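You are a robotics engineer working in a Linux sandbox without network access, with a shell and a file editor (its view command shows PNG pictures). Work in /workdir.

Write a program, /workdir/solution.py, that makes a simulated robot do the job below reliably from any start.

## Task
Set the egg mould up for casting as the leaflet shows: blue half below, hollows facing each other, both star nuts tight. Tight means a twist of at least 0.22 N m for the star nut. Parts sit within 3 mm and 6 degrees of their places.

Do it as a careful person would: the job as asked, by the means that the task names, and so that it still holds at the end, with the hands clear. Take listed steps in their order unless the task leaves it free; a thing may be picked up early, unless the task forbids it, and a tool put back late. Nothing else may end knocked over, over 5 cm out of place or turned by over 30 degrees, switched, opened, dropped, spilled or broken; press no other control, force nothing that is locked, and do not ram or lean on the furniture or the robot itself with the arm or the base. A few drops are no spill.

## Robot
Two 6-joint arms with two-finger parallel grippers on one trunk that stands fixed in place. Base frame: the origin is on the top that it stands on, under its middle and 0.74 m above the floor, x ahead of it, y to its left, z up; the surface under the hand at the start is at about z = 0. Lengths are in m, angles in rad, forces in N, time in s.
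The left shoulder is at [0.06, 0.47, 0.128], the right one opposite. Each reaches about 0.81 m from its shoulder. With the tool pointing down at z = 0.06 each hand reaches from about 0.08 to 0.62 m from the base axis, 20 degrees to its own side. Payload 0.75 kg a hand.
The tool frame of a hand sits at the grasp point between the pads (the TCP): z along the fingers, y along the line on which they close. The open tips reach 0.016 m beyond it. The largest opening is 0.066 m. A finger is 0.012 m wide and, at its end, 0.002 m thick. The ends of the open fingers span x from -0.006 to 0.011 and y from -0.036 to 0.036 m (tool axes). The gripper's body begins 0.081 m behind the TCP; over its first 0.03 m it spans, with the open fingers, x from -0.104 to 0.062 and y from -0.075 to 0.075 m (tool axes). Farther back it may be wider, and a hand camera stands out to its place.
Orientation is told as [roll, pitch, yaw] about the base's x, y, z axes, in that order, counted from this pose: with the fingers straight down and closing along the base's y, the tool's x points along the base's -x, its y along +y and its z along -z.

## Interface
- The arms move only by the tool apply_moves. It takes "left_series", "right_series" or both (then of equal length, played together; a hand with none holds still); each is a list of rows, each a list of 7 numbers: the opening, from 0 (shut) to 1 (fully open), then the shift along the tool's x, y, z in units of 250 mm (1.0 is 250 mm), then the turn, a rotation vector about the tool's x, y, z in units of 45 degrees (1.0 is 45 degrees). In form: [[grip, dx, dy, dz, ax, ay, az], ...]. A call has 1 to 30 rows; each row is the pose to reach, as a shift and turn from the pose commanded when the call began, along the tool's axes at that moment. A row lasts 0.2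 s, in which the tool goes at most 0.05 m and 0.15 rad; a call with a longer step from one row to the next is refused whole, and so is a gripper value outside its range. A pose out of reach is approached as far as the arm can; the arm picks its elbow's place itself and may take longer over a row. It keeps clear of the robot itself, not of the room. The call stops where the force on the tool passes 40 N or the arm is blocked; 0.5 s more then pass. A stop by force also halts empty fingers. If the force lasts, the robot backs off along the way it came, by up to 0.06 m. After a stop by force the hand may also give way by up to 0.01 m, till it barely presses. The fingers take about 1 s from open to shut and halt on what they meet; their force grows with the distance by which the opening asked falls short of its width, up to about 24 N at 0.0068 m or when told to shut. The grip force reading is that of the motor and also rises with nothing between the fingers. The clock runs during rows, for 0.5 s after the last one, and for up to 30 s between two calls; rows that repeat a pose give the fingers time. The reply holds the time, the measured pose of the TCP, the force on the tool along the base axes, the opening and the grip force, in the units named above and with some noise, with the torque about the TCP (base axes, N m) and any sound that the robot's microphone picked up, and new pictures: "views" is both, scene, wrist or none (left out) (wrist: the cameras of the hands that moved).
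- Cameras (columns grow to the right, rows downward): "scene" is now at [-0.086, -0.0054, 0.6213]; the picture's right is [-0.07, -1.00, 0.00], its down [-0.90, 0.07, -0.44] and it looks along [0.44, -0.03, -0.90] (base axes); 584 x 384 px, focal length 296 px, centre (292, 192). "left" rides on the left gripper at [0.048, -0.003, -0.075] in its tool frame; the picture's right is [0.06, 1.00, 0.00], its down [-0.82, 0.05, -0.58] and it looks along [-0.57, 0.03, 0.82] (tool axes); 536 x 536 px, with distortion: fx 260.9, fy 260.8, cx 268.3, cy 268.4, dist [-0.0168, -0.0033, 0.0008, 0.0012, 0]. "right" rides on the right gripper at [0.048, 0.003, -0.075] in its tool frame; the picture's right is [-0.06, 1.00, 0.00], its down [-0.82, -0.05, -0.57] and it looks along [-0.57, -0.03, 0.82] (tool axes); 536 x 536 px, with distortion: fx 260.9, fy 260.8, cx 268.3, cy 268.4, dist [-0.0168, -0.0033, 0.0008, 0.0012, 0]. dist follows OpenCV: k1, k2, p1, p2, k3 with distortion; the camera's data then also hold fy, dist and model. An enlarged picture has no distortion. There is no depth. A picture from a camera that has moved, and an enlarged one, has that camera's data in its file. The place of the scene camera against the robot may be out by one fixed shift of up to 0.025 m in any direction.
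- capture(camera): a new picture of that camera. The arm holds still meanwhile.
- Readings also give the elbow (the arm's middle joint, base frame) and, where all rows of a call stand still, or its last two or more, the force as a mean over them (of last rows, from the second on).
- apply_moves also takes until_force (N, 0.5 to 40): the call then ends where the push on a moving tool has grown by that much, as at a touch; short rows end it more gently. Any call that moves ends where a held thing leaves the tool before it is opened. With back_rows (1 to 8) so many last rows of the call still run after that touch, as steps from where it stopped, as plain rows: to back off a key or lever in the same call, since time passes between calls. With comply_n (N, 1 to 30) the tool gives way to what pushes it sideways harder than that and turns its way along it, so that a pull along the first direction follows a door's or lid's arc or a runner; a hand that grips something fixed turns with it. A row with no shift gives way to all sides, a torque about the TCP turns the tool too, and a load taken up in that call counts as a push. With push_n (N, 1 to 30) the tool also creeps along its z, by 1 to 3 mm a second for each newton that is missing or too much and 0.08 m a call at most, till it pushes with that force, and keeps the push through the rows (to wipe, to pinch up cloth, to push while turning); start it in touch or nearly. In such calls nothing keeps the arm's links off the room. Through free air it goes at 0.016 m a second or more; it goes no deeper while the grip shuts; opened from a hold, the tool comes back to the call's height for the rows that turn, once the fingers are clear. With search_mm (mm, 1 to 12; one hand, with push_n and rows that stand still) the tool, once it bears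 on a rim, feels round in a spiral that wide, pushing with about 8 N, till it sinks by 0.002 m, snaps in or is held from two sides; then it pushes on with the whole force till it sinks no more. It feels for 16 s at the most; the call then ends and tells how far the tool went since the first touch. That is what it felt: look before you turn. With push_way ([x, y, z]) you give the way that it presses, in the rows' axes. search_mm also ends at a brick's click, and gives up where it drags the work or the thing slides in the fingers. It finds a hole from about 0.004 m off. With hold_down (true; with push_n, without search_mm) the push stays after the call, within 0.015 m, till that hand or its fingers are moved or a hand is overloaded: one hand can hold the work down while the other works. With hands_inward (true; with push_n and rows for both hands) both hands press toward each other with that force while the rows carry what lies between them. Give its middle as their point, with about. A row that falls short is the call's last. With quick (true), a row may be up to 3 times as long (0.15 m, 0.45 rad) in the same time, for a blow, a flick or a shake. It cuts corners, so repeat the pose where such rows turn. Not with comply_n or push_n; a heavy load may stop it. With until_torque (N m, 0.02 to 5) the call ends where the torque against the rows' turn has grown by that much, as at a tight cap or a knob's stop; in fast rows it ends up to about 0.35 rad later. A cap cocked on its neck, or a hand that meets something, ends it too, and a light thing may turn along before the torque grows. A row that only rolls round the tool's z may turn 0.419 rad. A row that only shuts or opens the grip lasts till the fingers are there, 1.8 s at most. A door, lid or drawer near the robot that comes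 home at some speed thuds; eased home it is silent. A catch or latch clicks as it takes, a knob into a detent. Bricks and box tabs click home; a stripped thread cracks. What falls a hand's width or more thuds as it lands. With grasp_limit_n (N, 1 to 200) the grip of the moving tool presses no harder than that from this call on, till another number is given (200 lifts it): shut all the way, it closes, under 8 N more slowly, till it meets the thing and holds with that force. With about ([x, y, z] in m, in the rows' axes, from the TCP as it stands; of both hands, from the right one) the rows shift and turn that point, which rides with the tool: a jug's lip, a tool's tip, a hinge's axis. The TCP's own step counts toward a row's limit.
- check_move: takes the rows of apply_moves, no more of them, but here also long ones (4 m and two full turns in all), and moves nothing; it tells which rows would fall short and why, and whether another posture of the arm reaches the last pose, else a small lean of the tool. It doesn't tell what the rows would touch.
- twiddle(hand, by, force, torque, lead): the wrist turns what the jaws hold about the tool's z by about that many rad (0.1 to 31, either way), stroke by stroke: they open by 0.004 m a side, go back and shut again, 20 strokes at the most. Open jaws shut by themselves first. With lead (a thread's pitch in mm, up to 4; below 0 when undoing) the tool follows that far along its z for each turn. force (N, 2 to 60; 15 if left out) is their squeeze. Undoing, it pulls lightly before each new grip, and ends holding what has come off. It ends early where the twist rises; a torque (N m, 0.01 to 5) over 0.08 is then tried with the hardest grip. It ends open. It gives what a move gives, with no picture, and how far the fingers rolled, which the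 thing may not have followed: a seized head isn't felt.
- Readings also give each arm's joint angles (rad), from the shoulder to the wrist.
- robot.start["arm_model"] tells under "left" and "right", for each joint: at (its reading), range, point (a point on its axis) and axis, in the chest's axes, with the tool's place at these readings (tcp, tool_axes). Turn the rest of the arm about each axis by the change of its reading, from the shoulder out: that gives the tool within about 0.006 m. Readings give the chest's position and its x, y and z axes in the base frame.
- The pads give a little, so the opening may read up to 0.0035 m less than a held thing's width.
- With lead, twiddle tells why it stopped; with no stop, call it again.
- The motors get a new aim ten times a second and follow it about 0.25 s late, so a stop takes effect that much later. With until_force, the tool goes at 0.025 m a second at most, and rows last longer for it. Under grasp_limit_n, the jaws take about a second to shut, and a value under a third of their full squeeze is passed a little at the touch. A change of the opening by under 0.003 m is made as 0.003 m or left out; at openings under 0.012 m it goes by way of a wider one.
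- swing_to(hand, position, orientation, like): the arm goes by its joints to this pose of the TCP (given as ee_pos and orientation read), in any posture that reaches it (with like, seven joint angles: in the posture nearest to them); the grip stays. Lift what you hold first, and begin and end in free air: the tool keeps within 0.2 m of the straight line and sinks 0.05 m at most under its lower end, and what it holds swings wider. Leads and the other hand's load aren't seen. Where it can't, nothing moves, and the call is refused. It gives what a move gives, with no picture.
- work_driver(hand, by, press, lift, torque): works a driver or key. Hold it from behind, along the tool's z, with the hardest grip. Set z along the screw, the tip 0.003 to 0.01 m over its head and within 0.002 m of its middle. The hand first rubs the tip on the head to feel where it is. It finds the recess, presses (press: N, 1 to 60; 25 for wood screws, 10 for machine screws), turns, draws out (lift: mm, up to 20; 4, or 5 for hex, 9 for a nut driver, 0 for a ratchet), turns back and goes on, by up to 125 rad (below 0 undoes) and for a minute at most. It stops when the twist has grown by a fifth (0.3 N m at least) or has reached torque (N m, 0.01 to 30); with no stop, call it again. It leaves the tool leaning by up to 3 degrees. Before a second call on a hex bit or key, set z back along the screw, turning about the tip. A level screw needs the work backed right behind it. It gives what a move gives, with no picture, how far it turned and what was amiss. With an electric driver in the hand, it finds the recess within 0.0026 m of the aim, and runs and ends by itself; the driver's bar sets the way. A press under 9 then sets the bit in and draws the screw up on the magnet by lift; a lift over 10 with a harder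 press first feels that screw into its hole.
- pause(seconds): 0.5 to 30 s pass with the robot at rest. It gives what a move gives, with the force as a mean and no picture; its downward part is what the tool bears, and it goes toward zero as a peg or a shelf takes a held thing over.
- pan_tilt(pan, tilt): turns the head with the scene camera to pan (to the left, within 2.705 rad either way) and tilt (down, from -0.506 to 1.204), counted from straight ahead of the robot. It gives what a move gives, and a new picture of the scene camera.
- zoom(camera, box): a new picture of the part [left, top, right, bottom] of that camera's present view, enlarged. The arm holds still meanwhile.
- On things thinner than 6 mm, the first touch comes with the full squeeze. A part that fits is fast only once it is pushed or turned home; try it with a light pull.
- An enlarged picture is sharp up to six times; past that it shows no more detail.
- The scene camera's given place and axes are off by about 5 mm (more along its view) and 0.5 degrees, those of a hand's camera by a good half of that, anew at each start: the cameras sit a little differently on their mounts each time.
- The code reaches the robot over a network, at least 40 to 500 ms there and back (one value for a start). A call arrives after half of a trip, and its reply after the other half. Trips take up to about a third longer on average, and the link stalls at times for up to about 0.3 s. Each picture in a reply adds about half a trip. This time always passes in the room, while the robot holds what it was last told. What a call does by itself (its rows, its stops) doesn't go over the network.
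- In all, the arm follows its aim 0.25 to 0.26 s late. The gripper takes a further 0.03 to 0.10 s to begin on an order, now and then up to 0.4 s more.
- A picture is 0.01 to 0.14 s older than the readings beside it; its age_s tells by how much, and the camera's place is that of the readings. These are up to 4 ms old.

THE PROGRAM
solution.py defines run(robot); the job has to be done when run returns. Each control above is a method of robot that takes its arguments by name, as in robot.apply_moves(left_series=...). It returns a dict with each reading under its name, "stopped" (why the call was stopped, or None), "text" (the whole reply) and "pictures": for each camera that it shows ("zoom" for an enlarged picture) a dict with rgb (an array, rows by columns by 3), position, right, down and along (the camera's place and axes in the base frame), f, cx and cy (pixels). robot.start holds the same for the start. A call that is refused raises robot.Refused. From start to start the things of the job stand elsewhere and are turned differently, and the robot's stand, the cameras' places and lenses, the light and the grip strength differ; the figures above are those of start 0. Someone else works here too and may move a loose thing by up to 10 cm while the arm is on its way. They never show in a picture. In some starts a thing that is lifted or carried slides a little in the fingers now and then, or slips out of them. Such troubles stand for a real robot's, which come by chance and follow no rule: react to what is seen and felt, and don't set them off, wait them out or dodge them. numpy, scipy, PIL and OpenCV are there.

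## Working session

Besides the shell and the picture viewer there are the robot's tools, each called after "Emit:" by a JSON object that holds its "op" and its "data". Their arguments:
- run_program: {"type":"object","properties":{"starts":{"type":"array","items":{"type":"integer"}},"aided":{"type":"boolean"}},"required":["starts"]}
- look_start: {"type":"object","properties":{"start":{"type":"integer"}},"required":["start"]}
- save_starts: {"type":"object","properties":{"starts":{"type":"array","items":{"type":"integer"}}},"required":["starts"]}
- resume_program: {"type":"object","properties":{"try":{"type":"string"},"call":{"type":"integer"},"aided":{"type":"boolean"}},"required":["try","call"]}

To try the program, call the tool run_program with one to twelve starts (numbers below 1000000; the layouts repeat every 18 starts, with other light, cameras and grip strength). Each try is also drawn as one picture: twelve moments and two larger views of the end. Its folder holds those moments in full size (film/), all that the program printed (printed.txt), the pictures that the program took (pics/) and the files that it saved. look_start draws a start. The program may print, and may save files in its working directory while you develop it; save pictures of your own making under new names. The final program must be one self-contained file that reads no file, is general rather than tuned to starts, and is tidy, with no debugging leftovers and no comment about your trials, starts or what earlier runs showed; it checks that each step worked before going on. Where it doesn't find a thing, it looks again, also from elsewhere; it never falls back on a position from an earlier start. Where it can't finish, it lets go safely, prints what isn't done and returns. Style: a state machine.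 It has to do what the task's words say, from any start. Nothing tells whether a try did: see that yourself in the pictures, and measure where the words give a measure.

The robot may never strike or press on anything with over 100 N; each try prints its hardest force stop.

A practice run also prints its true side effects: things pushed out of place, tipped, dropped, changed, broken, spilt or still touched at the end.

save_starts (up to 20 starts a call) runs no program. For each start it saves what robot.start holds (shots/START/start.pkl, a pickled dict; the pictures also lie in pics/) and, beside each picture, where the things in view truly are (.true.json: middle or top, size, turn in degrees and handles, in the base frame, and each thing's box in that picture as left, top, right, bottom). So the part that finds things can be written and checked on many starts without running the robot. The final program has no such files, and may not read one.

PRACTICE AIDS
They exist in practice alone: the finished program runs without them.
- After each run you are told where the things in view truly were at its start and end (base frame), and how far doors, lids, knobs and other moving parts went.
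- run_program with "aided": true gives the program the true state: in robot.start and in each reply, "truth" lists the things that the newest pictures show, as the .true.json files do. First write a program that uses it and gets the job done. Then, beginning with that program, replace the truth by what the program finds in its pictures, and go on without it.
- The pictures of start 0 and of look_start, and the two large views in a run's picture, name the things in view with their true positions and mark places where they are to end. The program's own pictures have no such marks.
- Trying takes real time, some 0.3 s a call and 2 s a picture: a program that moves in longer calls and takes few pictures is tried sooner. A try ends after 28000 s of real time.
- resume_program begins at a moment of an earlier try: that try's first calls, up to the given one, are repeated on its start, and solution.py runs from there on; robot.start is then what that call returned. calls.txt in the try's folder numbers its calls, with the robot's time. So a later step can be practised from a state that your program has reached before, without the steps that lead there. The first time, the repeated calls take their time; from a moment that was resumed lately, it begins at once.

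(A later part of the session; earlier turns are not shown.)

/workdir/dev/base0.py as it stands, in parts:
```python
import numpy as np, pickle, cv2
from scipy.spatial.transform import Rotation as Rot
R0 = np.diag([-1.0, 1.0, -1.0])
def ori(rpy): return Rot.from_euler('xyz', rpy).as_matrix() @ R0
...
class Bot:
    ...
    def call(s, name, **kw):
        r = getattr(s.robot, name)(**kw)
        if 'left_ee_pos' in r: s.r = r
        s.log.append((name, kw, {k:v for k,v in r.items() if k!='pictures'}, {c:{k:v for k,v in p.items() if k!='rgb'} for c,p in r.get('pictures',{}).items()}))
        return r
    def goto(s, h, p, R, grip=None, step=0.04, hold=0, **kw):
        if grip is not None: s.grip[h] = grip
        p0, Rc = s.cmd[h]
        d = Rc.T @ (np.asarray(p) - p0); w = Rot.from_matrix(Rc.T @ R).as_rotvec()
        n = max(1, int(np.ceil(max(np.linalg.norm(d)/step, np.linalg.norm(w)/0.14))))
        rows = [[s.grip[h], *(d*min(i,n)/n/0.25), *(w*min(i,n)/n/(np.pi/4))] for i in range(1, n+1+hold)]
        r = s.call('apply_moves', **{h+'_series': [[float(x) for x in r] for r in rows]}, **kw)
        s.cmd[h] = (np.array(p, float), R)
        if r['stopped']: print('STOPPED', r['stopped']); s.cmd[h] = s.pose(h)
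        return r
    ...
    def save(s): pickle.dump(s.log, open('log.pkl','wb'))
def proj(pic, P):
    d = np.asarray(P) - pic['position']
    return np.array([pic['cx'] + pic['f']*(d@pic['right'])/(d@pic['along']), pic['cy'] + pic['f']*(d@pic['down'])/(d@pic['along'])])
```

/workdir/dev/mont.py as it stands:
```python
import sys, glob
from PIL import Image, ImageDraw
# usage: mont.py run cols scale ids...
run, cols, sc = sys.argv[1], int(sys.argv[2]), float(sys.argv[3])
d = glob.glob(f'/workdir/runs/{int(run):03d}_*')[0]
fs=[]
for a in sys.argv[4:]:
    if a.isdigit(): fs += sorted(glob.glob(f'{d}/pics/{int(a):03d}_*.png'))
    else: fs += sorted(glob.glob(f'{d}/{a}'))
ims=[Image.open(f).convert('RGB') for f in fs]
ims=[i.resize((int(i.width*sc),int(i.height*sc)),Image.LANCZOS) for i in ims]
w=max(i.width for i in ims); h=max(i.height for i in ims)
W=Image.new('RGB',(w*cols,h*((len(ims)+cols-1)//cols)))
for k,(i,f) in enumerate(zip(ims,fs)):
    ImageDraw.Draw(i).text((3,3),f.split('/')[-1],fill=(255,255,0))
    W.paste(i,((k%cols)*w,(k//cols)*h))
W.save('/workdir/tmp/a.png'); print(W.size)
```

View /workdir/tmp/a.png

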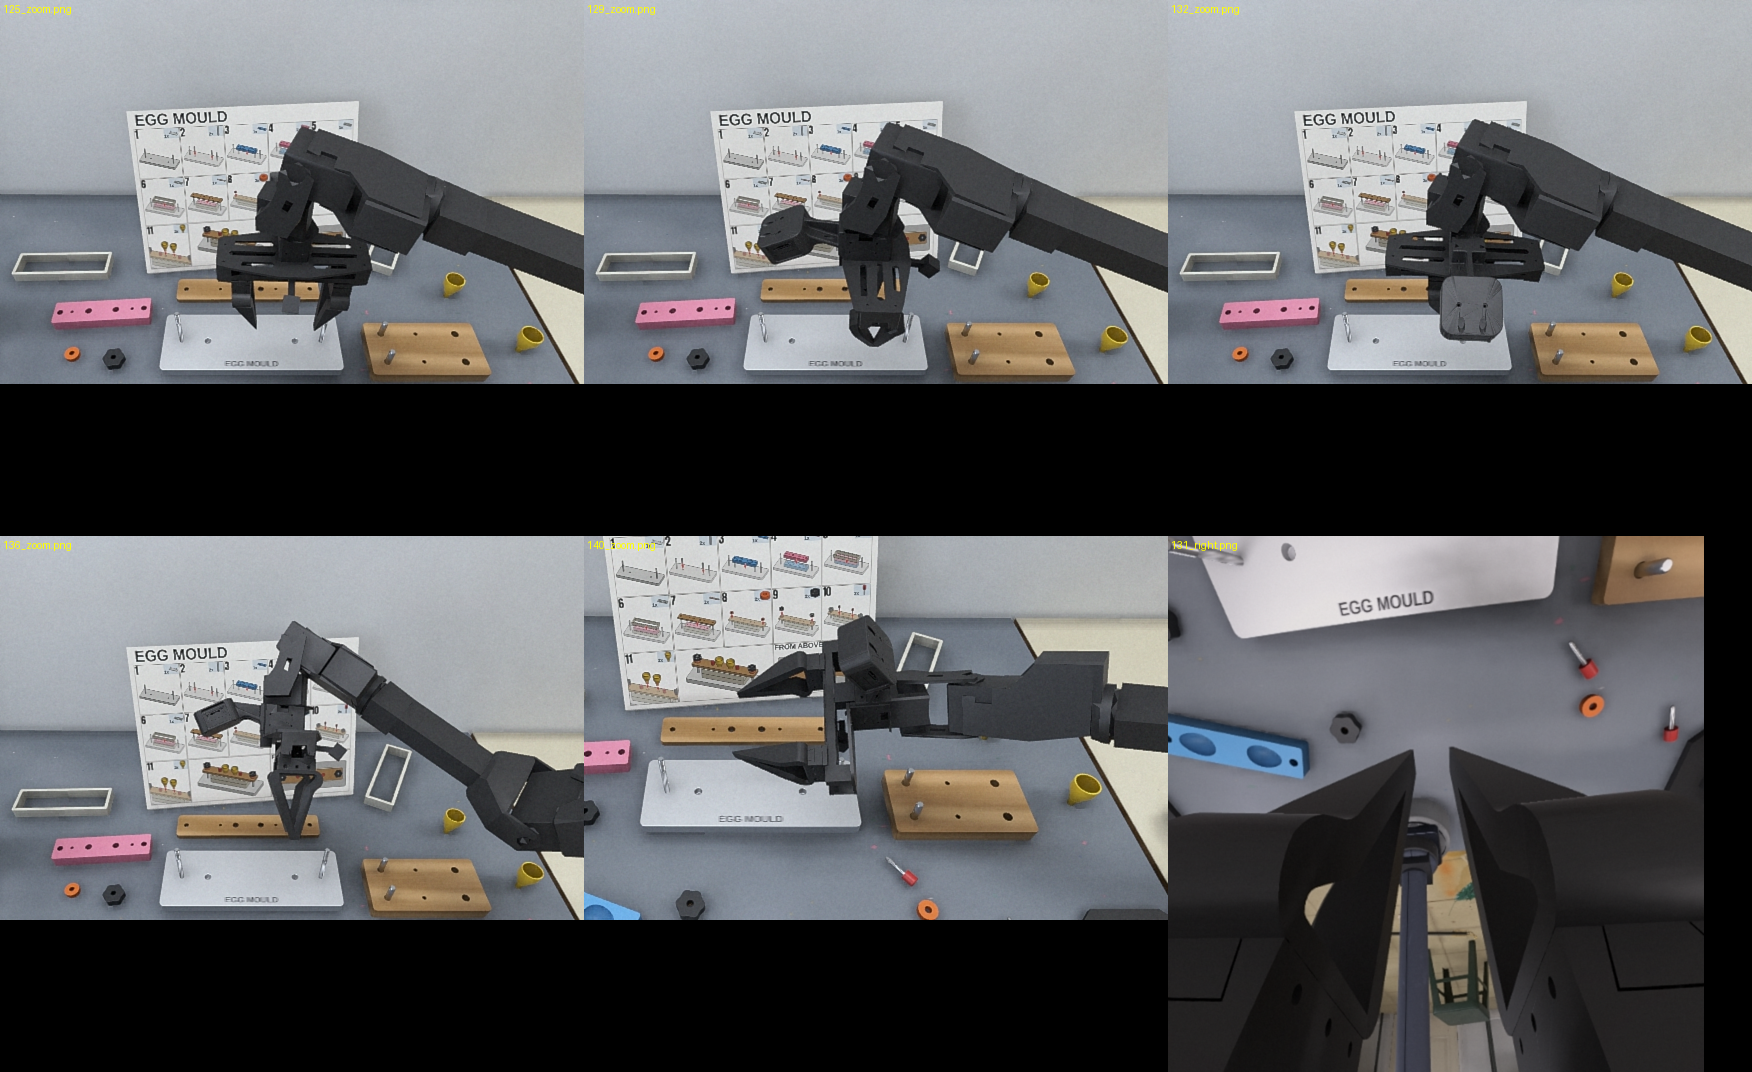

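```bash
mkdir -p /workdir/src; cd /workdir; cat > src/a_head.py <<'EOF'
import cv2
import numpy as np
from scipy.spatial.transform import Rotation

MM = 0.001
DEG = np.pi / 180
HANDS = ("left", "right")
DOWN = np.diag([-1.0, 1.0, -1.0])       # tool axes with the fingers straight down
UP = np.array([0.0, 0.0, 1.0])


# ---------------------------------------------------------------- poses (4 x 4)

def rot(vec):
    return cv2.Rodrigues(np.asarray(vec, float))[0]


def rotvec(R):
    return Rotation.from_matrix(R).as_rotvec()


def pose(p=(0, 0, 0), R=None):
    T = np.eye(4)
    T[:3, 3] = p
    if R is not None:
        T[:3, :3] = R
    return T


def flat(x, y, yaw=0.0, z=0.0):
    return pose((x, y, z), rot((0, 0, yaw)))


def inv(T):
    return pose(-T[:3, :3].T @ T[:3, 3], T[:3, :3].T)


def carry(T, pts):
    return np.asarray(pts) @ T[:3, :3].T + T[:3, 3]


def nudge(T, d):
    """T shifted by d[:3] and turned about its own origin by d[3:], in the outer axes."""
    return pose(T[:3, 3] + d[:3], rot(d[3:]) @ T[:3, :3])


def gap(A, B):
    """The nudge that takes B to A."""
    return np.r_[A[:3, 3] - B[:3, 3], rotvec(A[:3, :3] @ B[:3, :3].T)]


def shifted(T, d):
    return pose(T[:3, 3] + d, T[:3, :3])


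def heading(T):
    return np.arctan2(T[1, 0], T[0, 0])


def wrap(a, period=2 * np.pi):
    return (a + period / 2) % period - period / 2


def norm(v):
    return np.linalg.norm(v, axis=-1)


def unit(v):
    return v / np.maximum(norm(v), 1e-12)[..., None]


def spread(*sigmas):
    return np.diag(np.square(sigmas))

EOF
cat > src/b_shapes.py <<'EOF'

# ---------------------------------------------------------------- solids

class Slab:
    """A plate with rounded corners, round holes and perhaps a window through it."""

    def __init__(self, length, width, height, corner, holes=(), window=None, marks=()):
        self.half = np.array([length, width]) * MM / 2
        self.height, self.corner = height * MM, corner * MM
        self.holes = np.array(holes, float).reshape(-1, 3) * MM
        self.window = None if window is None else np.array(window) * MM / 2
        self.low, self.high = np.r_[-self.half, 0], np.r_[self.half, self.height]
        rims = [self.outline(self.half, self.corner)]
        if self.window is not None:
            p, n = self.outline(self.window, 0.5 * MM)
            rims.append((p, -n))
        rings = [(p, n, z) for p, n in rims for z in (0, self.height)]
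        for x, y, diameter in self.holes:
            n = circle(16)
            rings.append((np.array([x, y]) + n * diameter / 2, -n, self.height))
        self.points = np.vstack([np.c_[p, np.full(len(p), z)] for p, n, z in rings])
        self.tangents = np.vstack([np.c_[-n[:, 1], n[:, 0], np.zeros(len(n))] for p, n, z in rings])

    @staticmethod
    def outline(half, corner, step=5 * MM):
        points, normals = [], []
        for k in range(4):
            turn = rot((0, 0, k * np.pi / 2))[:2, :2]
            a, b = (half if k % 2 == 0 else half[::-1]) - corner
            count = max(3, int(2 * b / step))
            along = ((np.arange(count) + 0.5) / count * 2 - 1) * b
            arc = circle(4 * max(1, int(corner / (2 * MM))), 0.5)[:int(corner / (2 * MM))]
            points.append(np.vstack([np.c_[np.full(count, a + corner), along], [a, b] + corner * arc]) @ turn.T)
            normals.append(np.vstack([np.tile([1.0, 0], (count, 1)), arc]) @ turn.T)
        return np.vstack(points), np.vstack(normals)

    def distance(self, p):
        q = np.abs(p[..., :2]) - self.half + self.corner
        d = norm(np.maximum(q, 0)) + np.minimum(q.max(-1), 0) - self.corner
        if self.window is not None:
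            d = np.maximum(d, (self.window - np.abs(p[..., :2])).min(-1))
        for x, y, diameter in self.holes:
            d = np.maximum(d, diameter / 2 - np.hypot(p[..., 0] - x, p[..., 1] - y))
        return join(d, np.abs(p[..., 2] - self.height / 2) - self.height / 2)

    def edges(self, eye):
        points, tangents = [self.points], [self.tangents]
        for sx in (-1, 1):
            for sy in (-1, 1):
                centre = (self.half - self.corner) * (sx, sy)
                for n in grazing(eye[:2] - centre, self.corner):
                    if n[0] * sx > 0 and n[1] * sy > 0:
                        z = np.linspace(0.2, 0.8, 4) * self.height
                        points.append(np.c_[np.tile(centre + n * self.corner, (4, 1)), z])
                        tangents.append(np.tile(UP, (4, 1)))
        return np.vstack(points), np.vstack(tangents)


class Lathe:
    """A turned solid: (radius, height) pairs from the bottom up, with a bore of the same form."""

    def __init__(self, profile, bore=(), at=(0, 0), rings=None, lobes=0.0):
        self.profile = np.array(profile, float) * MM
        self.bore = np.array(bore, float).reshape(-1, 2) * MM
        self.at = np.array([*at, 0.0]) * MM
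        self.lobes = lobes * MM
        reach = self.profile[:, 0].max() + self.lobes
        self.low = self.at + (-reach, -reach, self.profile[0, 1])
        self.high = self.at + (reach, reach, self.profile[-1, 1])
        points, tangents = [], []
        chosen = self.profile if rings is None else self.profile[list(rings)]
        for r, z, wave in [(r, z, self.lobes) for r, z in chosen] + [(r, z, 0) for r, z in self.bore[-1:]]:
            n = circle(int(np.clip(r / MM * 3.5, 16, 48)))
            angle = np.arctan2(n[:, 1], n[:, 0])[:, None]
            radius = r + wave * np.cos(6 * angle)
            points.append(np.c_[n * radius, np.full(len(n), z)])
            t = n[:, ::-1] * (-1, 1) * radius - 6 * wave * np.sin(6 * angle) * n
            tangents.append(np.c_[unit(t), np.zeros(len(n))])
        self.points = np.vstack(points or [np.zeros((0, 3))]) + self.at
        self.tangents = np.vstack(tangents or [np.zeros((0, 3))])

    def distance(self, p):
        p = p - self.at
        r, z = np.hypot(p[..., 0], p[..., 1]), p[..., 2]
        d = r - np.interp(z, self.profile[:, 1], self.profile[:, 0])
        if self.lobes:
            d -= self.lobes * np.cos(6 * np.arctan2(p[..., 1], p[..., 0]))
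        if len(self.bore):
            d = np.maximum(d, np.interp(z, self.bore[:, 1], self.bore[:, 0]) - r)
        return join(d, np.maximum(self.low[2] - z, z - self.high[2]))

    def edges(self, eye):
        points, tangents = [self.points], [self.tangents]
        eye = eye - self.at
        for (r0, z0), (r1, z1) in zip(self.profile[:-1], self.profile[1:]):
            if z1 - z0 > 2.5 * MM and not self.lobes:
                count = int(np.clip((z1 - z0) / (1.2 * MM), 4, 16))
                s = (np.arange(count)[:, None] + 0.5) / count
                for n in grazing(eye[:2], r0 + (r1 - r0) * (eye[2] - z0) / (z1 - z0)):
                    a, b = np.r_[n * r0, z0], np.r_[n * r1, z1]
                    points.append(a + (b - a) * s + self.at)
                    tangents.append(np.tile(unit(b - a), (count, 1)))
        return np.vstack(points), np.vstack(tangents)


class Hull:
    """A convex solid round some corner points; it only hides things."""

    def __init__(self, corners):
        self.corners = np.array(corners, float)
        self.planes = np.unique(ConvexHull(self.corners).equations.round(7), axis=0)
        self.low, self.high = self.corners.min(0), self.corners.max(0)

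    def distance(self, p):
        return (p @ self.planes[:, :3].T + self.planes[:, 3]).max(-1)


def circle(count, phase=0.0):
    a = (np.arange(count) + phase) * 2 * np.pi / count
    return np.c_[np.cos(a), np.sin(a)]


def grazing(eye, radius):
    """Normals of a circle round the origin where sight lines from the eye graze it."""
    if norm(eye) <= abs(radius):
        return []
    a, b = np.arctan2(eye[1], eye[0]), np.arccos(radius / norm(eye))
    return [np.array([np.cos(c), np.sin(c)]) for c in (a - b, a + b)]


def join(across, along):
    return np.hypot(np.maximum(across, 0), np.maximum(along, 0)) + np.minimum(np.maximum(across, along), 0)


def hidden(solid, points, eye, margin):
    """Which points the solid, grown by the margin, hides from the eye (all in the solid's axes)."""
    ray = eye - points
    ray = np.where(np.abs(ray) < 1e-9, 1e-9, ray)
    grow = max(margin, 0)
    a, b = (solid.low - grow - points) / ray, (solid.high + grow - points) / ray
    enter, leave = np.minimum(a, b).max(1).clip(0, 1), np.maximum(a, b).min(1).clip(0, 1)
    hit = np.flatnonzero(leave > enter)
    result = np.zeros(len(points), bool)
    if len(hit):
        s = enter[hit, None] + (leave - enter)[hit, None] * np.linspace(0.01, 0.99, 28)
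        result[hit] = solid.distance(points[hit, None] + ray[hit, None] * s[..., None]).min(1) < margin
    return result

EOF
sed -i 's/^from scipy.spatial.transform import Rotation/from scipy.spatial import ConvexHull\nfrom scipy.spatial.transform import Rotation/' src/a_head.py
cat > src/c_fit.py <<'EOF'

# ---------------------------------------------------------------- pictures and edge fitting

class View:
    """A picture with its lens. Points are given in the camera's axes: right, down, along."""

    def __init__(self, picture):
        self.rgb = np.asarray(picture["rgb"])[..., :3]
        self.f = np.array([picture["f"], picture.get("fy") or picture["f"]], float)
        self.centre = np.array([picture["cx"], picture["cy"]]) - 0.5
        self.dist = np.array(picture.get("dist", np.zeros(5)), float)
        axes = np.array([picture["right"], picture["down"], picture["along"]], float).T
        self.given = pose(picture["position"], Rotation.from_matrix(axes).as_matrix())
        self.size = np.array(self.rgb.shape[1::-1])
        self.smooth = cv2.GaussianBlur(self.rgb.astype(np.float32), (0, 0), 0.9)
        self.fields = {}

    def project(self, points):
        points = np.asarray(points)
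        xy = np.clip(points[..., :2] / np.maximum(points[..., 2:], 1e-4), -2, 2)
        x, y = xy[..., 0], xy[..., 1]
        k1, k2, p1, p2, k3 = self.dist
        r2 = np.minimum(x * x + y * y, 3)
        radial = 1 + r2 * (k1 + r2 * (k2 + r2 * k3))
        bent = np.stack([x * radial + 2 * p1 * x * y + p2 * (r2 + 2 * x * x),
                         y * radial + 2 * p2 * x * y + p1 * (r2 + 2 * y * y)], -1)
        return bent * self.f + self.centre

    def rays(self, pixels):
        plain = (np.asarray(pixels, float).reshape(-1, 1, 2) - self.centre) / self.f
        xy = cv2.undistortPoints(plain, np.eye(3), self.dist).reshape(-1, 2)
        return np.c_[xy, np.ones(len(xy))]

    def within(self, pixels, border):
        return ((pixels > border) & (pixels < self.size - 1 - border)).all(-1)

    def field(self, blur):
        """Thin edges as (cos, sin) of twice their direction, blurred so that a clear line peaks at 1."""
        if None not in self.fields:
            soft = cv2.GaussianBlur(self.smooth, (0, 0), 0.9)
            gx, gy = (cv2.Sobel(soft, cv2.CV_32F, *order) / 8 for order in ((1, 0), (0, 1)))
            c, s = (gx * gx - gy * gy).mean(2), 2 * (gx * gy).mean(2)
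            power = np.hypot(c, s) + 1e-6
            angle = np.arctan2(s, c) / 2
            x, y = np.meshgrid(*(np.arange(n, dtype=np.float32) for n in self.size))
            dx, dy = np.cos(angle), np.sin(angle)
            ridge = ((power >= cv2.remap(power, x + dx, y + dy, cv2.INTER_LINEAR))
                     & (power >= cv2.remap(power, x - dx, y - dy, cv2.INTER_LINEAR)))
            self.faint = max(1.0, 3.5 * np.sqrt(np.median(power)))
            weight = ridge / (power + self.faint ** 2)
            self.fields[None] = np.dstack([c * weight, s * weight]).astype(np.float32)
        if blur not in self.fields:
            step = max(1, blur // 2)
            small = cv2.resize(self.fields[None], None, fx=1 / step, fy=1 / step, interpolation=cv2.INTER_AREA)
            self.fields[blur] = cv2.GaussianBlur(small, (0, 0), blur / step) * blur * 2.5, step
        return self.fields[blur]

    def edges_near(self, pixels, normals, reach):
        """Offset (px) and clearness (0 to 1) of the likeliest edge along each normal."""
        self.field(1)
        steps = np.arange(-np.ceil(reach) - 2, np.ceil(reach) + 2.1, 0.5)
        line = pixels[:, None] + normals[:, None] * steps[:, None]
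        side = (normals[:, ::-1] * (-1, 1))[:, None]
        colour = sum(sample(self.smooth, line + side * k) for k in (-1.5, 0, 1.5)) / 3
        slope = np.sqrt(np.square(colour[:, 2:] - colour[:, :-2]).mean(2))
        before, here, after = slope[:, :-2], slope[:, 1:-1], slope[:, 2:]
        steps = steps[2:-2]
        clear = here ** 2 / (here ** 2 + (1.5 * self.faint) ** 2) * ((here >= before) & (here > after))
        best = (clear * here ** 0.3 * np.exp(-(steps / reach) ** 2)).argmax(1)
        a, b, c = (m[np.arange(len(best)), best] for m in (before, here, after))
        fine = np.clip(0.5 * (a - c) / np.minimum(a - 2 * b + c, -1e-6), -0.5, 0.5) * 0.5
        return steps[best] + fine, clear[np.arange(len(best)), best]


def sample(image, pixels):
    pixels = pixels.astype(np.float32)
    return cv2.remap(image, pixels[..., 0], pixels[..., 1], cv2.INTER_LINEAR, borderMode=cv2.BORDER_REPLICATE)


def visible_edges(body, blockers):
    """Edge points and tangents of a body, a list of (solid, pose), seen from the origin past the blockers."""
    points, tangents = [], []
    for solid, T in body:
        p, t = solid.edges(inv(T)[:3, 3])
        points.append(carry(T, p))
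        tangents.append(t @ T[:3, :3].T)
    points, tangents = np.vstack(points), np.vstack(tangents)
    for solid, T, margin in [(s, T, -0.15 * MM) for s, T in body] + list(blockers):
        back = inv(T)
        keep = ~hidden(solid, carry(back, points), back[:3, 3], margin)
        points, tangents = points[keep], tangents[keep]
    return points, tangents


class Trace:
    """The edge points of a body that one view shows, and how a nudge of the body moves them in it."""

    def __init__(self, view, points, tangents, origin, border=4):
        pixels = view.project(points)
        keep = view.within(pixels, border) & (points[:, 2] > 0.01)
        points, tangents, self.pixels = points[keep], tangents[keep], pixels[keep]
        along = unit(view.project(points + tangents * 1e-4) - self.pixels)
        self.view, self.points, self.normals = view, points, along[:, ::-1] * (-1, 1)
        self.scale = view.f[0] / points[:, 2]
        moves = [np.broadcast_to(e, points.shape) for e in np.eye(3)] + [np.cross(e, points - origin) for e in np.eye(3)]
        self.flow = np.stack([(view.project(points + m * 1e-5) - self.pixels) / 1e-5 for m in moves], -1)
        self.across = np.einsum("nk,nkd->nd", self.normals, self.flow)

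    def scores(self, nudges, blur):
        """For each nudge, the summed agreement of the moved points with the picture's edges."""
        field, step = self.view.field(int(2 ** np.clip(np.round(np.log2(blur * np.median(self.scale))), 0, 5)))
        pixels = self.pixels + (nudges @ self.flow.reshape(-1, 6).T).reshape(len(nudges), -1, 2)
        nx, ny = self.normals.T
        agreement = (sample(field, (pixels + 0.5) / step - 0.5) * np.c_[nx * nx - ny * ny, 2 * nx * ny]).sum(-1)
        return np.clip(agreement, -0.2, 0.8).sum(1)


class Fit:
    """The pose of a body in the camera's axes, fitted to the edges in pictures taken from one place.

    body: (solid, pose in the body) pairs; blockers: (solid, pose in the camera's axes, margin).
    Results: pose, information (without the prior's), support (the share of edge points found),
    count (of edge points in sight) and surprise (the distance from the guess, in deviations).
    """

    def __init__(self, views, body, guess, prior, blockers=(), search=True):
        self.views, self.body, self.guess, self.blockers = views, body, guess, blockers
        self.prior = prior + spread(*[1e-5] * 3, *[1e-4] * 3)
        self.stiffness = np.linalg.inv(self.prior)
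        self.pose, self.information, self.support, self.count, self.surprise = guess, np.zeros((6, 6)), 0.0, 0, 0.0
        seen = self.outline(guess)
        starts = self.search(seen) if search and self.traces(seen, guess) else [guess]
        results = [r for r in (self.refine(T) for T in starts) if r]
        if results:
            _, self.pose, self.information, self.support, self.count = max(results, key=lambda r: r[0])
            d = gap(self.pose, guess)
            self.surprise = np.sqrt(d @ self.stiffness @ d)

    def outline(self, T):
        points, tangents = visible_edges([(s, T @ place) for s, place in self.body], self.blockers)
        return carry(inv(T), points), tangents @ T[:3, :3]

    def traces(self, seen, T, thin=1):
        points, tangents = carry(T, seen[0][::thin]), seen[1][::thin] @ T[:3, :3].T
        return [t for t in (Trace(v, points, tangents, T[:3, 3]) for v in self.views) if len(t.pixels) >= 6]

    def search(self, seen):
        """Annealed random search over the prior; returns a few distinct starting poses."""
        traces = self.traces(seen, self.guess, 1 + len(seen[0]) // 160) or self.traces(seen, self.guess)
        total = sum(len(t.pixels) for t in traces)
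        moves = np.vstack([t.across / t.scale[:, None] for t in traces])
        metric = moves.T @ moves / total
        blur = max(0.4 * np.sqrt(np.trace(metric @ self.prior)), 0.3 * MM)
        finest = max(0.3 * MM, 1.2 / max(np.median(t.scale) for t in traces))
        rng = np.random.default_rng(0)
        cloud = 1.3 * rng.standard_normal((1500, 6)) @ np.linalg.cholesky(self.prior).T
        while True:
            score = sum(t.scores(cloud, blur) for t in traces) / total
            score -= 0.002 * np.einsum("ni,ij,nj->n", cloud, self.stiffness, cloud)
            ranked, leaders = cloud[np.argsort(-score)[:300]], []
            while len(ranked) and len(leaders) < (3 if blur <= finest else 10):
                leaders.append(ranked[0])
                d = ranked - ranked[0]
                ranked = ranked[np.einsum("ni,ij,nj->n", d, metric, d) > (1.5 * blur) ** 2]
            if blur <= finest:
                return [nudge(self.guess, d) for d in leaders]
            local = np.linalg.cholesky(np.linalg.inv(self.stiffness + metric / (0.6 * blur) ** 2))
            cloud = np.vstack([leaders] + [d + rng.standard_normal((500 // (k + 2), 6)) @ local.T
                                           for k, d in enumerate(leaders)])
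            blur = max(blur * 0.6, finest)

    def refine(self, T):
        for k, reach in enumerate((1.5, 1.0, 0.7, 0.5, 0.4, 0.4)):
            if k % 3 == 0:
                seen = self.outline(T)
            rows, offsets, clear, noise = [], [], [], []
            for t in self.traces(seen, T):
                offset, c = t.view.edges_near(t.pixels, t.normals, max(reach * MM * np.median(t.scale), 1 + reach * 1.5))
                rows.append(t.across)
                offsets.append(offset)
                clear.append(c)
                noise.append(np.hypot(0.3, 0.08 * MM * t.scale))
            if not rows:
                return None
            noise, clear = np.concatenate(noise), np.concatenate(clear)
            A, b = np.vstack(rows) / noise[:, None], np.concatenate(offsets) / noise
            share = min(1.0, 25 / len(b))           # neighbouring points share their errors
            d, drift = np.zeros(6), gap(T, self.guess)
            for width in (5, 3, 2, 1.5):
                weight = clear / (1 + ((b - A @ d) / (width * max(1, reach / 0.5))) ** 2) ** 2
                information = (A.T * weight) @ A * share
                d = np.linalg.solve(information + self.stiffness, (A.T * weight) @ b * share - self.stiffness @ drift)
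            T = nudge(T, d)
        found = np.sum(np.minimum(1, 1.5 * clear) * np.exp(-((b - A @ d) / 3) ** 2))
        drift = gap(T, self.guess)
        return found / (len(b) + 15) - 0.002 * drift @ self.stiffness @ drift, T, information, found / len(b), len(b)

EOF
cat > dev/util.py <<'EOF'
import glob, json, pickle, sys, time
from PIL import Image
def load_src(upto='z'):
    code=''
    for f in sorted(glob.glob('/workdir/src/*.py')):
        if f.split('/')[-1][0] <= upto: code+=open(f).read()
    return code
def rundir(n): return sorted(glob.glob(f'/workdir/runs/{int(n):03d}_*'))[0]
def loadpic(path):
    d=json.load(open(path[:-4]+'.json')); d['rgb']=np.array(Image.open(path).convert('RGB')); return d
def pic(n,k,cam=''): return loadpic(sorted(glob.glob(f'{rundir(n)}/pics/{k:03d}_{cam}*.png'))[0])
def overlay(view, body, T, blockers=(), sc=2, img=None, col=(0,255,0)):
    if img is None: img=cv2.resize(view.rgb,None,fx=sc,fy=sc,interpolation=cv2.INTER_CUBIC)
    p,t=visible_edges([(s,T@pl) for s,pl in body],blockers)
    for u in view.project(p):
        u=(u+0.5)*sc-0.5
        if abs(u).max()<5000: cv2.circle(img,(int(u[0]*16),int(u[1]*16)),16,col,-1,cv2.LINE_AA,4)
    return img
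def tile(ims,cols,path='/workdir/tmp/a.png'):
    h=max(i.shape[0] for i in ims); w=max(i.shape[1] for i in ims)
    W=np.zeros((h*((len(ims)+cols-1)//cols),w*cols,3),np.uint8)
    for k,i in enumerate(ims): W[(k//cols)*h:(k//cols)*h+i.shape[0],(k%cols)*w:(k%cols)*w+i.shape[1]]=i
    Image.fromarray(W).save(path)
import numpy as np, cv2
np.set_printoptions(precision=4,suppress=True,linewidth=200)
EOF
cat > dev/t1.py <<'EOF'
exec(open('/workdir/dev/util.py').read()); exec(load_src('c'))
I=np.eye(4)
def base(h=12,hx=70,hd=11,sx=115,sd=8,top=98,c=8,L=300,W=110):
    return [(Slab(L,W,h,c,[(hx,0,hd),(-hx,0,hd)]),I)]+[(Lathe([(sd/2,h),(sd/2,top)],at=(x,0),rings=[1]),I) for x in (sx,-sx)]
ims=[]
for k in (4,10):
    v=View(pic(3,k)); T=inv(v.given)@flat(0.323,-0.012,-np.pi/2)
    t=time.time()
    f=Fit([v],base(),T,spread(.012,.012,.012,.04,.04,.04)); print(time.time()-t,f.support,f.count,f.surprise,gap(f.pose,T))
    ims.append(overlay(v,base(),f.pose,sc=1.5))
tile(ims,2)
EOF
python3 dev/t1.py
```

```text
0.10824751853942871 0.5403724344375939 360 2.582518201092919 [-0.0028 -0.0148 -0.0261 -0.0195 -0.0145  0.0008]
0.10317635536193848 0.702143449653971 215 1.7587940542152125 [-0.0073  0.0079 -0.0034 -0.0343 -0.0027 -0.0485]
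```

View /workdir/tmp/a.png

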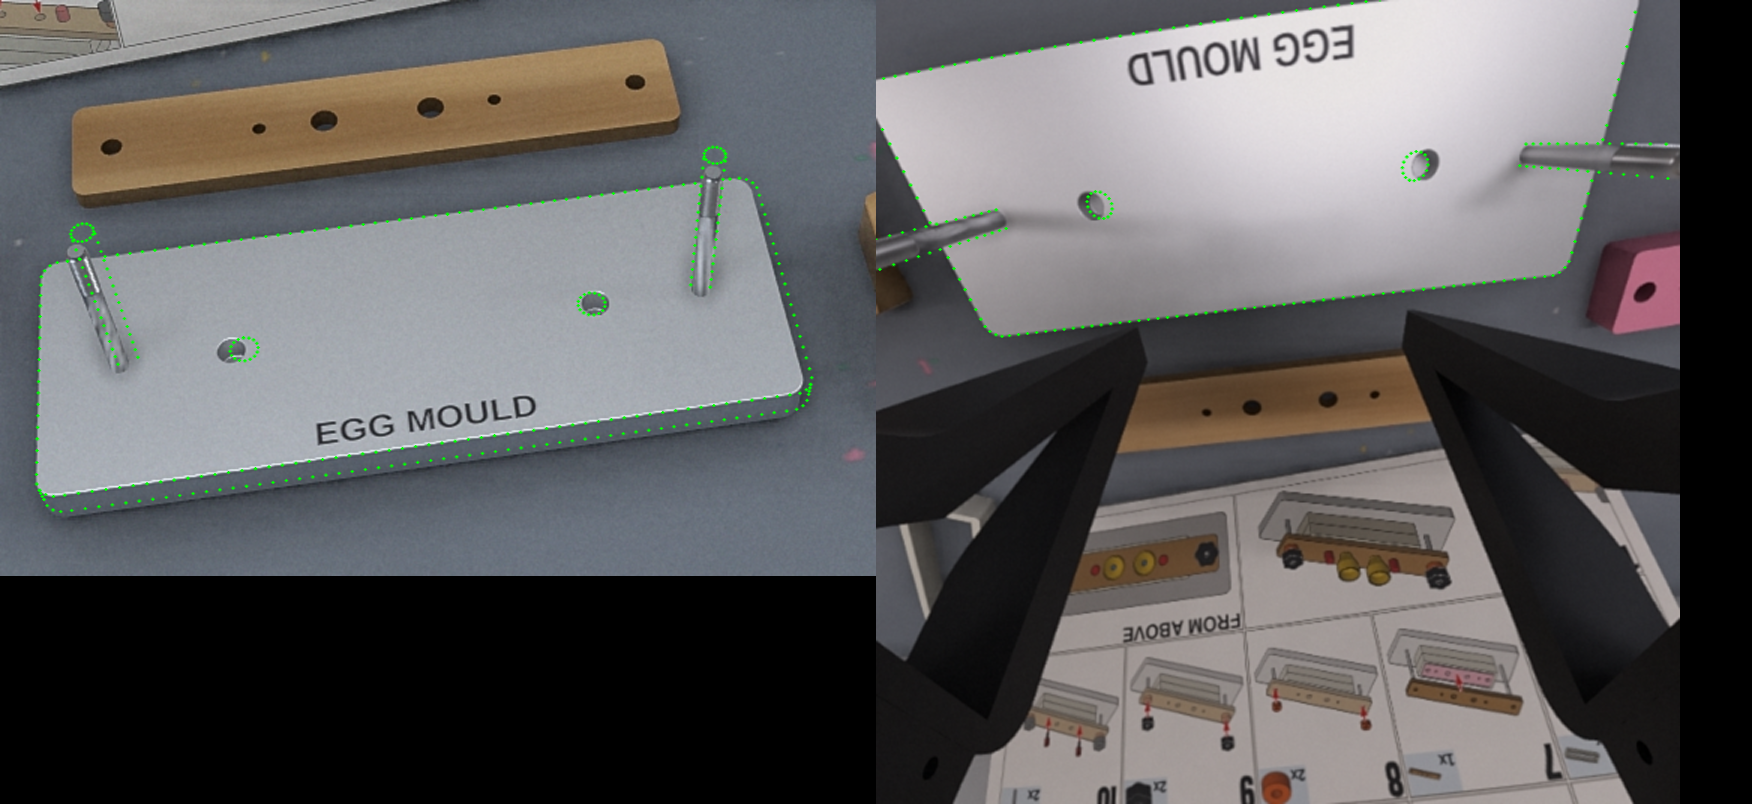

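```bash
cd /workdir; cat > dev/e3.py <<'EOF'
def run(robot):
    b = Bot(robot)
    rng=np.random.default_rng(1)
    def go(h,p,R,**kw):
        p0,Rc=b.cmd[h]
        w=Rot.from_matrix(R@Rc.T).as_rotvec()
        n=int(np.ceil(np.linalg.norm(w)/2.0))
        for i in range(1,n):
            b.goto(h,p0+(p-p0)*i/n,Rot.from_rotvec(w*i/n).as_matrix()@Rc)
        return b.goto(h,p,R,**kw)
    def look(h, target, dist, yaw=0, pitch=0.0, roll=0, box=None, al=(-0.25,0,0.968), views='wrist'):
        R = ori([roll,pitch,yaw])
        cam = np.array([0.048,0,-0.075]); al = np.array(al)
        p = np.array(target) - R@(cam + al*dist)
        r = go(h, p, R, views=views)
        if box:
            c=b.call('capture',camera=h)['pictures'][h] if views=='none' else r['pictures'][h]
            u=proj(c,target)
            b.call('zoom', camera=h, box=[int(u[0]-box),int(u[1]-box),int(u[0]+box),int(u[1]+box)])
    B=[0.323,-0.012,0.02]
    for h,sg in (('right',1),('left',-1)):
        for yaw,pitch,dist in ((0,0,.24),(0,-.3,.26),(0,.3,.26),(.8,0,.22),(.8,-.5,.24),(1.57,0,.22),(1.57,-.3,.3),(1.57,-.6,.27),(2.3,0,.23),(3.0,0,.23),(1.5,-.2,.25),(-.8,0,.23),(-1.4,0.3,.27),(0,0,.22)):
            look(h,B,dist,yaw*sg,pitch)
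        p,R=b.cmd[h]
        for d in ((.01,0,0),(0,0,0),(-.01,0,0),(0,0,0),(0,.01,0),(0,0,0),(0,0,.015),(0,0,0)):
            b.goto(h,p+np.array(d),R,views='wrist')
        if h=='right':
            go(h,np.array([0.335,-0.012,0.14]),ori([0,0,0]))
            for g in (1,0.7,0.4,0.2,0.0):
                b.goto(h,*b.cmd[h],grip=g,hold=2,views='wrist')
            b.grip[h]=1
            look(h,[0.446,-0.007,0.01],0.21,0,0)
            look(h,[0.281,-0.234,0.03],0.17,0,-.4,box=60)
            look(h,[0.213,-0.205,0.007],0.15,0,0,box=55)
            look(h,[0.213,-0.205,0.007],0.15,1,-.3,box=55)
            look(h,[0.161,-0.228,0.007],0.15,1,-.3,box=45)
            look(h,[0.308,-0.302,0.02],0.2,0,0)
            look(h,[0.437,-0.387,0.025],0.17,0,-.2,box=70)
            look(h,[0.437,-0.387,0.025],0.17,0,-.7,box=70)
            go(h,np.array([0.3,-0.42,0.25]),ori([0,0,0]))
    look(h,[0.385,0.255,0.02],0.17,0,0)
    look(h,[0.385,0.255,0.02],0.17,-1,-.2)
    look(h,[0.503,0.36,0.02],0.17,0,0)
    look(h,[0.503,0.36,0.02],0.18,-1,-.2)
    look(h,[0.293,0.217,0.01],0.15,0,0,box=60)
    look(h,[0.293,0.217,0.01],0.15,0,-.4,box=60)
    look(h,[0.159,0.207,0.02],0.17,-.3,0)
    look(h,[0.159,0.207,0.02],0.18,-1.2,-.2)
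    b.save()
EOF
cat dev/base0.py dev/e3.py > solution.py
```

```text
(no output)
```

Emit:
{"op": "run_program", "data": {"starts": [2], "aided": true}}

```text
start 2: the program ran to its end; ended at 143 s after 77 calls; force stops 0; side effects: none; picture: runs/005_start2/film.png
truly, at the start (base frame, m): lower mould half middle [0.159, 0.207, 0.011], turned -109.0 degrees; upper mould half middle [0.385, 0.255, 0.011], turned -86.0 degrees; clamp plate middle [0.446, -0.007, 0.005], turned -90.0 degrees; guide pin middle [0.281, -0.234, 0.03], turned -90.0 degrees; mould jacket middle [0.503, 0.36, 0.011], turned 92.0 degrees; spacer middle [0.305, 0.291, 0.005], turned 178.0 degrees; core pin middle [0.131, -0.331, 0.007], turned -71.0 degrees; pouring spout middle [0.317, -0.475, 0.025], turned -113.0 degrees; guide pin middle [0.335, -0.234, 0.03], turned -90.0 degrees; mould jacket middle [0.582, -0.307, 0.011], turned -26.0 degrees; spacer middle [0.161, -0.228, 0.005], turned 0.0 degrees; core pin middle [0.213, -0.205, 0.007], turned -48.0 degrees; pouring spout middle [0.437, -0.387, 0.025], turned 138.0 degrees; star nut middle [0.293, 0.217, 0.009], turned 38.0 degrees; star nut middle [0.166, 0.063, 0.009], turned 25.0 degrees; long clock hand middle [0.371, 0.623, 0.005], turned -90.0 degrees
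truly, at the end (base frame, m): lower mould half middle [0.159, 0.207, 0.011], turned -109.0 degrees; upper mould half middle [0.385, 0.255, 0.011], turned -86.0 degrees; clamp plate middle [0.446, -0.007, 0.005], turned -90.0 degrees; guide pin middle [0.281, -0.234, 0.03], turned -90.0 degrees; mould jacket middle [0.503, 0.36, 0.011], turned 92.0 degrees; spacer middle [0.305, 0.291, 0.005], turned 178.0 degrees; core pin middle [0.131, -0.331, 0.007], turned -71.0 degrees; pouring spout middle [0.317, -0.475, 0.025], turned -113.0 degrees; guide pin middle [0.335, -0.234, 0.03], turned -90.0 degrees; mould jacket middle [0.582, -0.307, 0.011], turned -26.0 degrees; spacer middle [0.161, -0.228, 0.005], turned 0.0 degrees; core pin middle [0.213, -0.205, 0.007], turned -48.0 degrees; pouring spout middle [0.437, -0.387, 0.025], turned 138.0 degrees; star nut middle [0.293, 0.217, 0.009], turned 38.0 degrees; star nut middle [0.166, 0.063, 0.009], turned 25.0 degrees; pin block middle [0.308, -0.302, 0.012], turned -90.0 degrees
```

```bash
cd /workdir; d=$(ls -d runs/* | tail -1); ls $d/pics | grep png | tr '\n' ' '; python3 dev/mont.py 5 10 0.33 'pics/*.png'
```

```text
000_left.png 000_right.png 000_scene.png 001_right.png 002_right.png 003_right.png 005_right.png 006_right.png 007_right.png 009_right.png 010_right.png 011_right.png 013_right.png 014_right.png 017_right.png 019_right.png 020_right.png 022_right.png 023_right.png 024_right.png 025_right.png 026_right.png 028_right.png 029_right.png 030_right.png 032_right.png 034_right.png 035_right.png 036_right.png 038_right.png 039_right.png 040_right.png 042_zoom.png 043_right.png 044_zoom.png 045_right.png 047_zoom.png 048_right.png 049_zoom.png 050_right.png 052_right.png 053_zoom.png 054_right.png 055_zoom.png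 058_left.png 059_left.png 061_left.png 062_left.png 063_left.png 065_left.png 066_left.png 067_left.png 069_left.png 070_left.png 071_left.png 074_left.png 076_left.png 077_left.png 078_left.png 080_left.png 081_left.png 082_left.png 083_left.png 084_left.png 086_left.png 087_left.png 088_left.png 089_left.png 091_left.png 092_left.png 093_left.png 095_zoom.png 096_left.png 097_zoom.png 098_left.png 099_left.png (1920, 1408)
```

View /workdir/tmp/a.png

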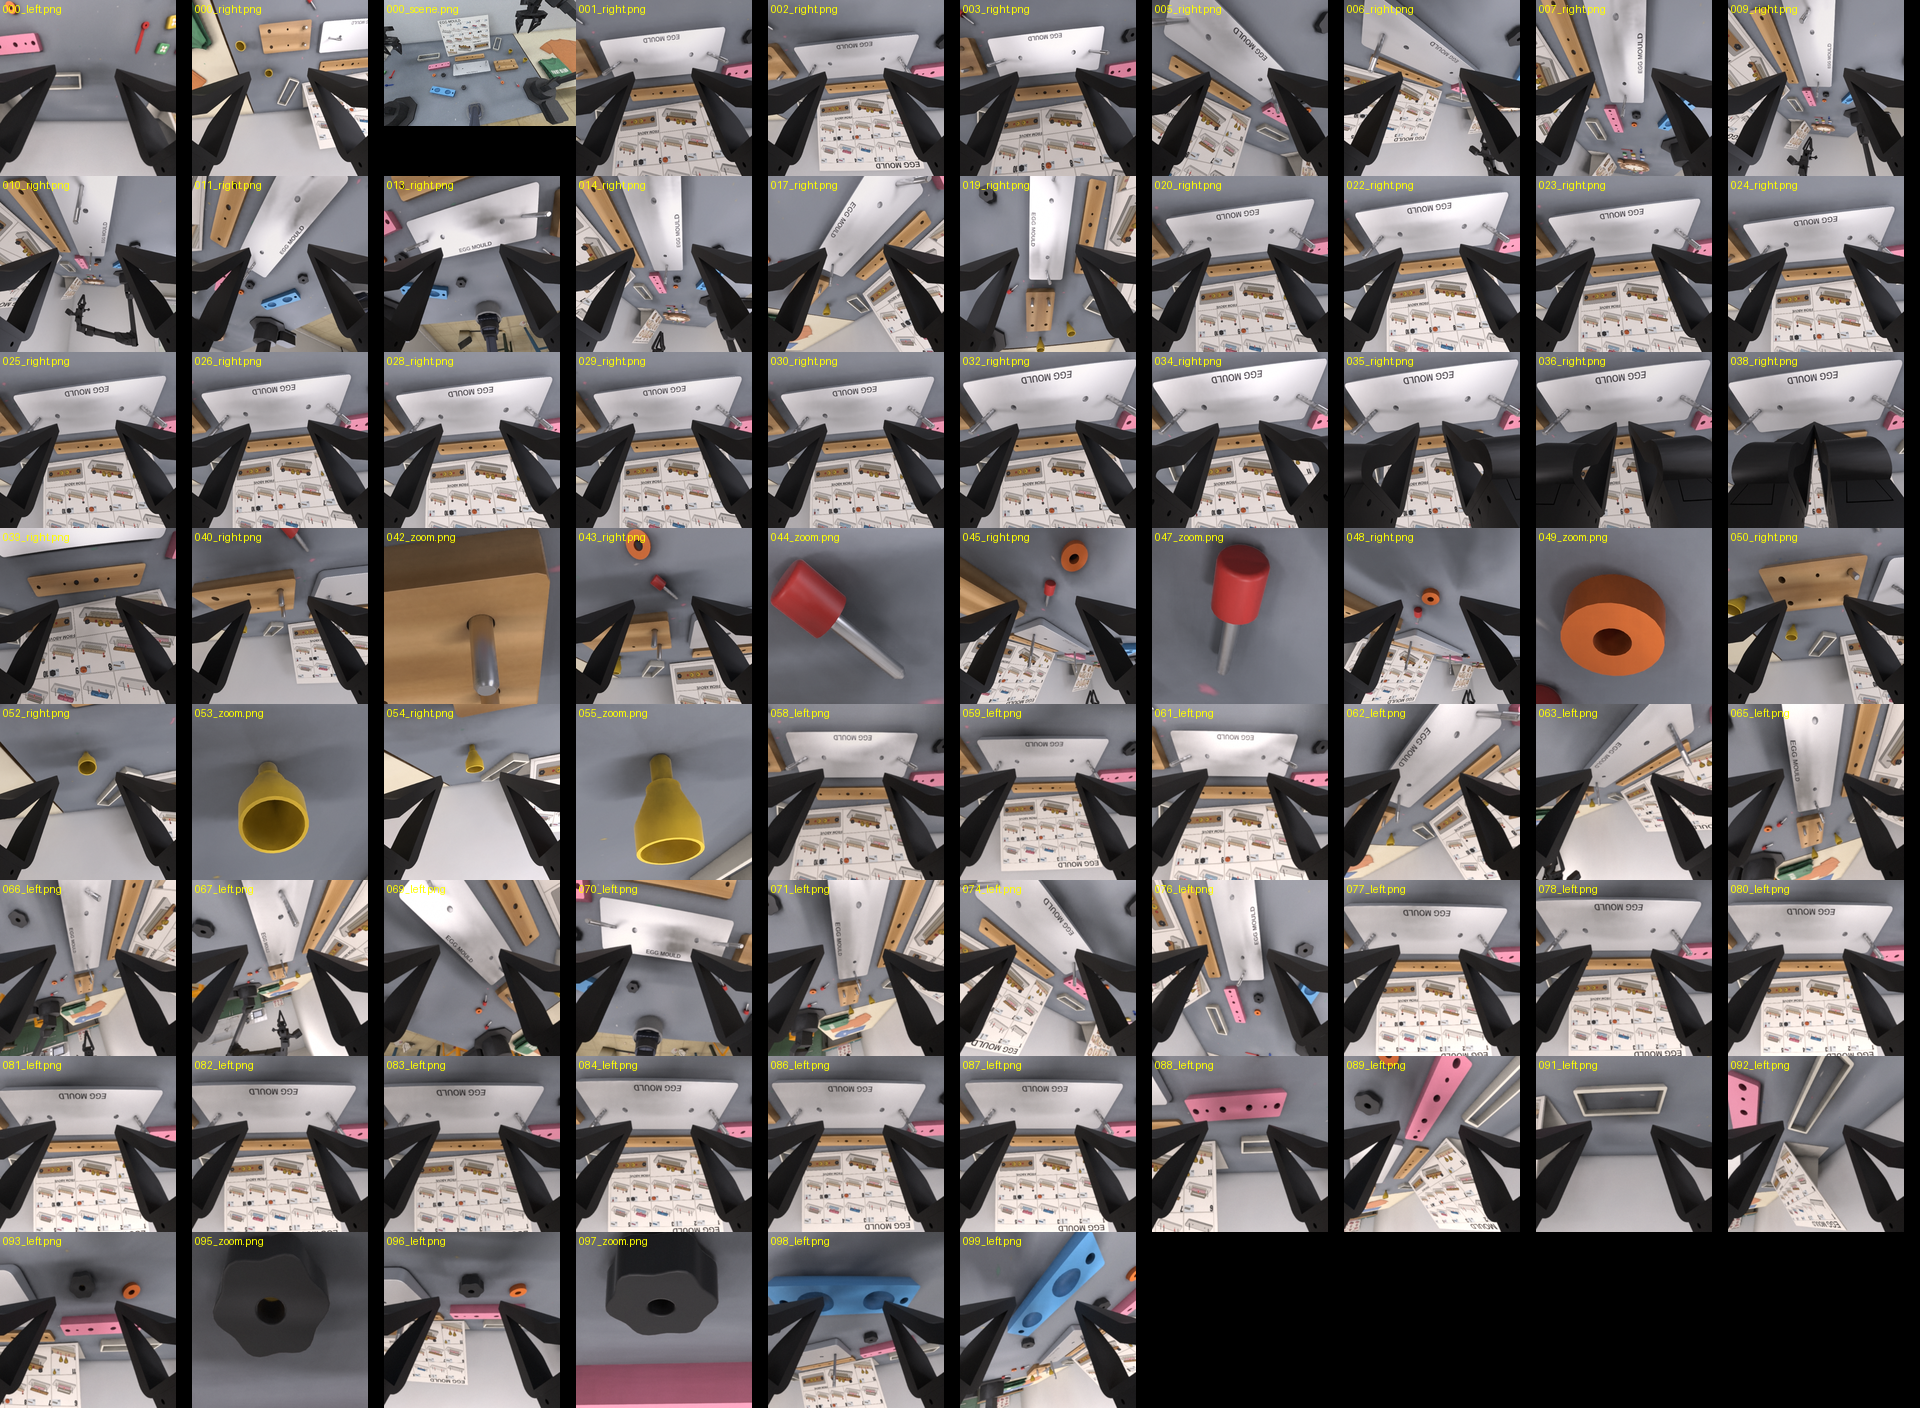

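```bash
cd /workdir; cat > dev/t2.py <<'EOF'
exec(open('/workdir/dev/util.py').read()); exec(load_src('c'))
ims=[]
for k in (32,35,38):
    im=pic(5,k)['rgb'][170:]
    im=(255*(im/255.)**0.6).astype(np.uint8)
    im=cv2.resize(im,None,fx=1.7,fy=1.7,interpolation=cv2.INTER_CUBIC)
    for x in range(0,536,50):
        cv2.putText(im,str(x),(int(x*1.7),12),0,0.4,(255,0,0)); 
        for y in range(200,536,50): cv2.circle(im,(int((x+.5)*1.7),int((y-170+.5)*1.7)),1,(255,0,0),-1)
    for y in range(200,536,50): cv2.putText(im,str(y),(0,int((y-170)*1.7)),0,0.4,(255,0,0))
    ims.append(im)
im=pic(5,87)['rgb'][170:]
im=(255*(im/255.)**0.6).astype(np.uint8)
ims.append(cv2.resize(im,None,fx=1.7,fy=1.7,interpolation=cv2.INTER_CUBIC))
tile(ims,2)
log=pickle.load(open(rundir(5)+'/log.pkl','rb'))
print([l[2]['right_opening'] for l in log if l[0]=='apply_moves'][24:34])
EOF
python3 dev/t2.py
```

```text
[0.066, 0.046, 0.026, 0.013, 0.0, 0.066, 0.066, 0.066, 0.066, 0.066]
```

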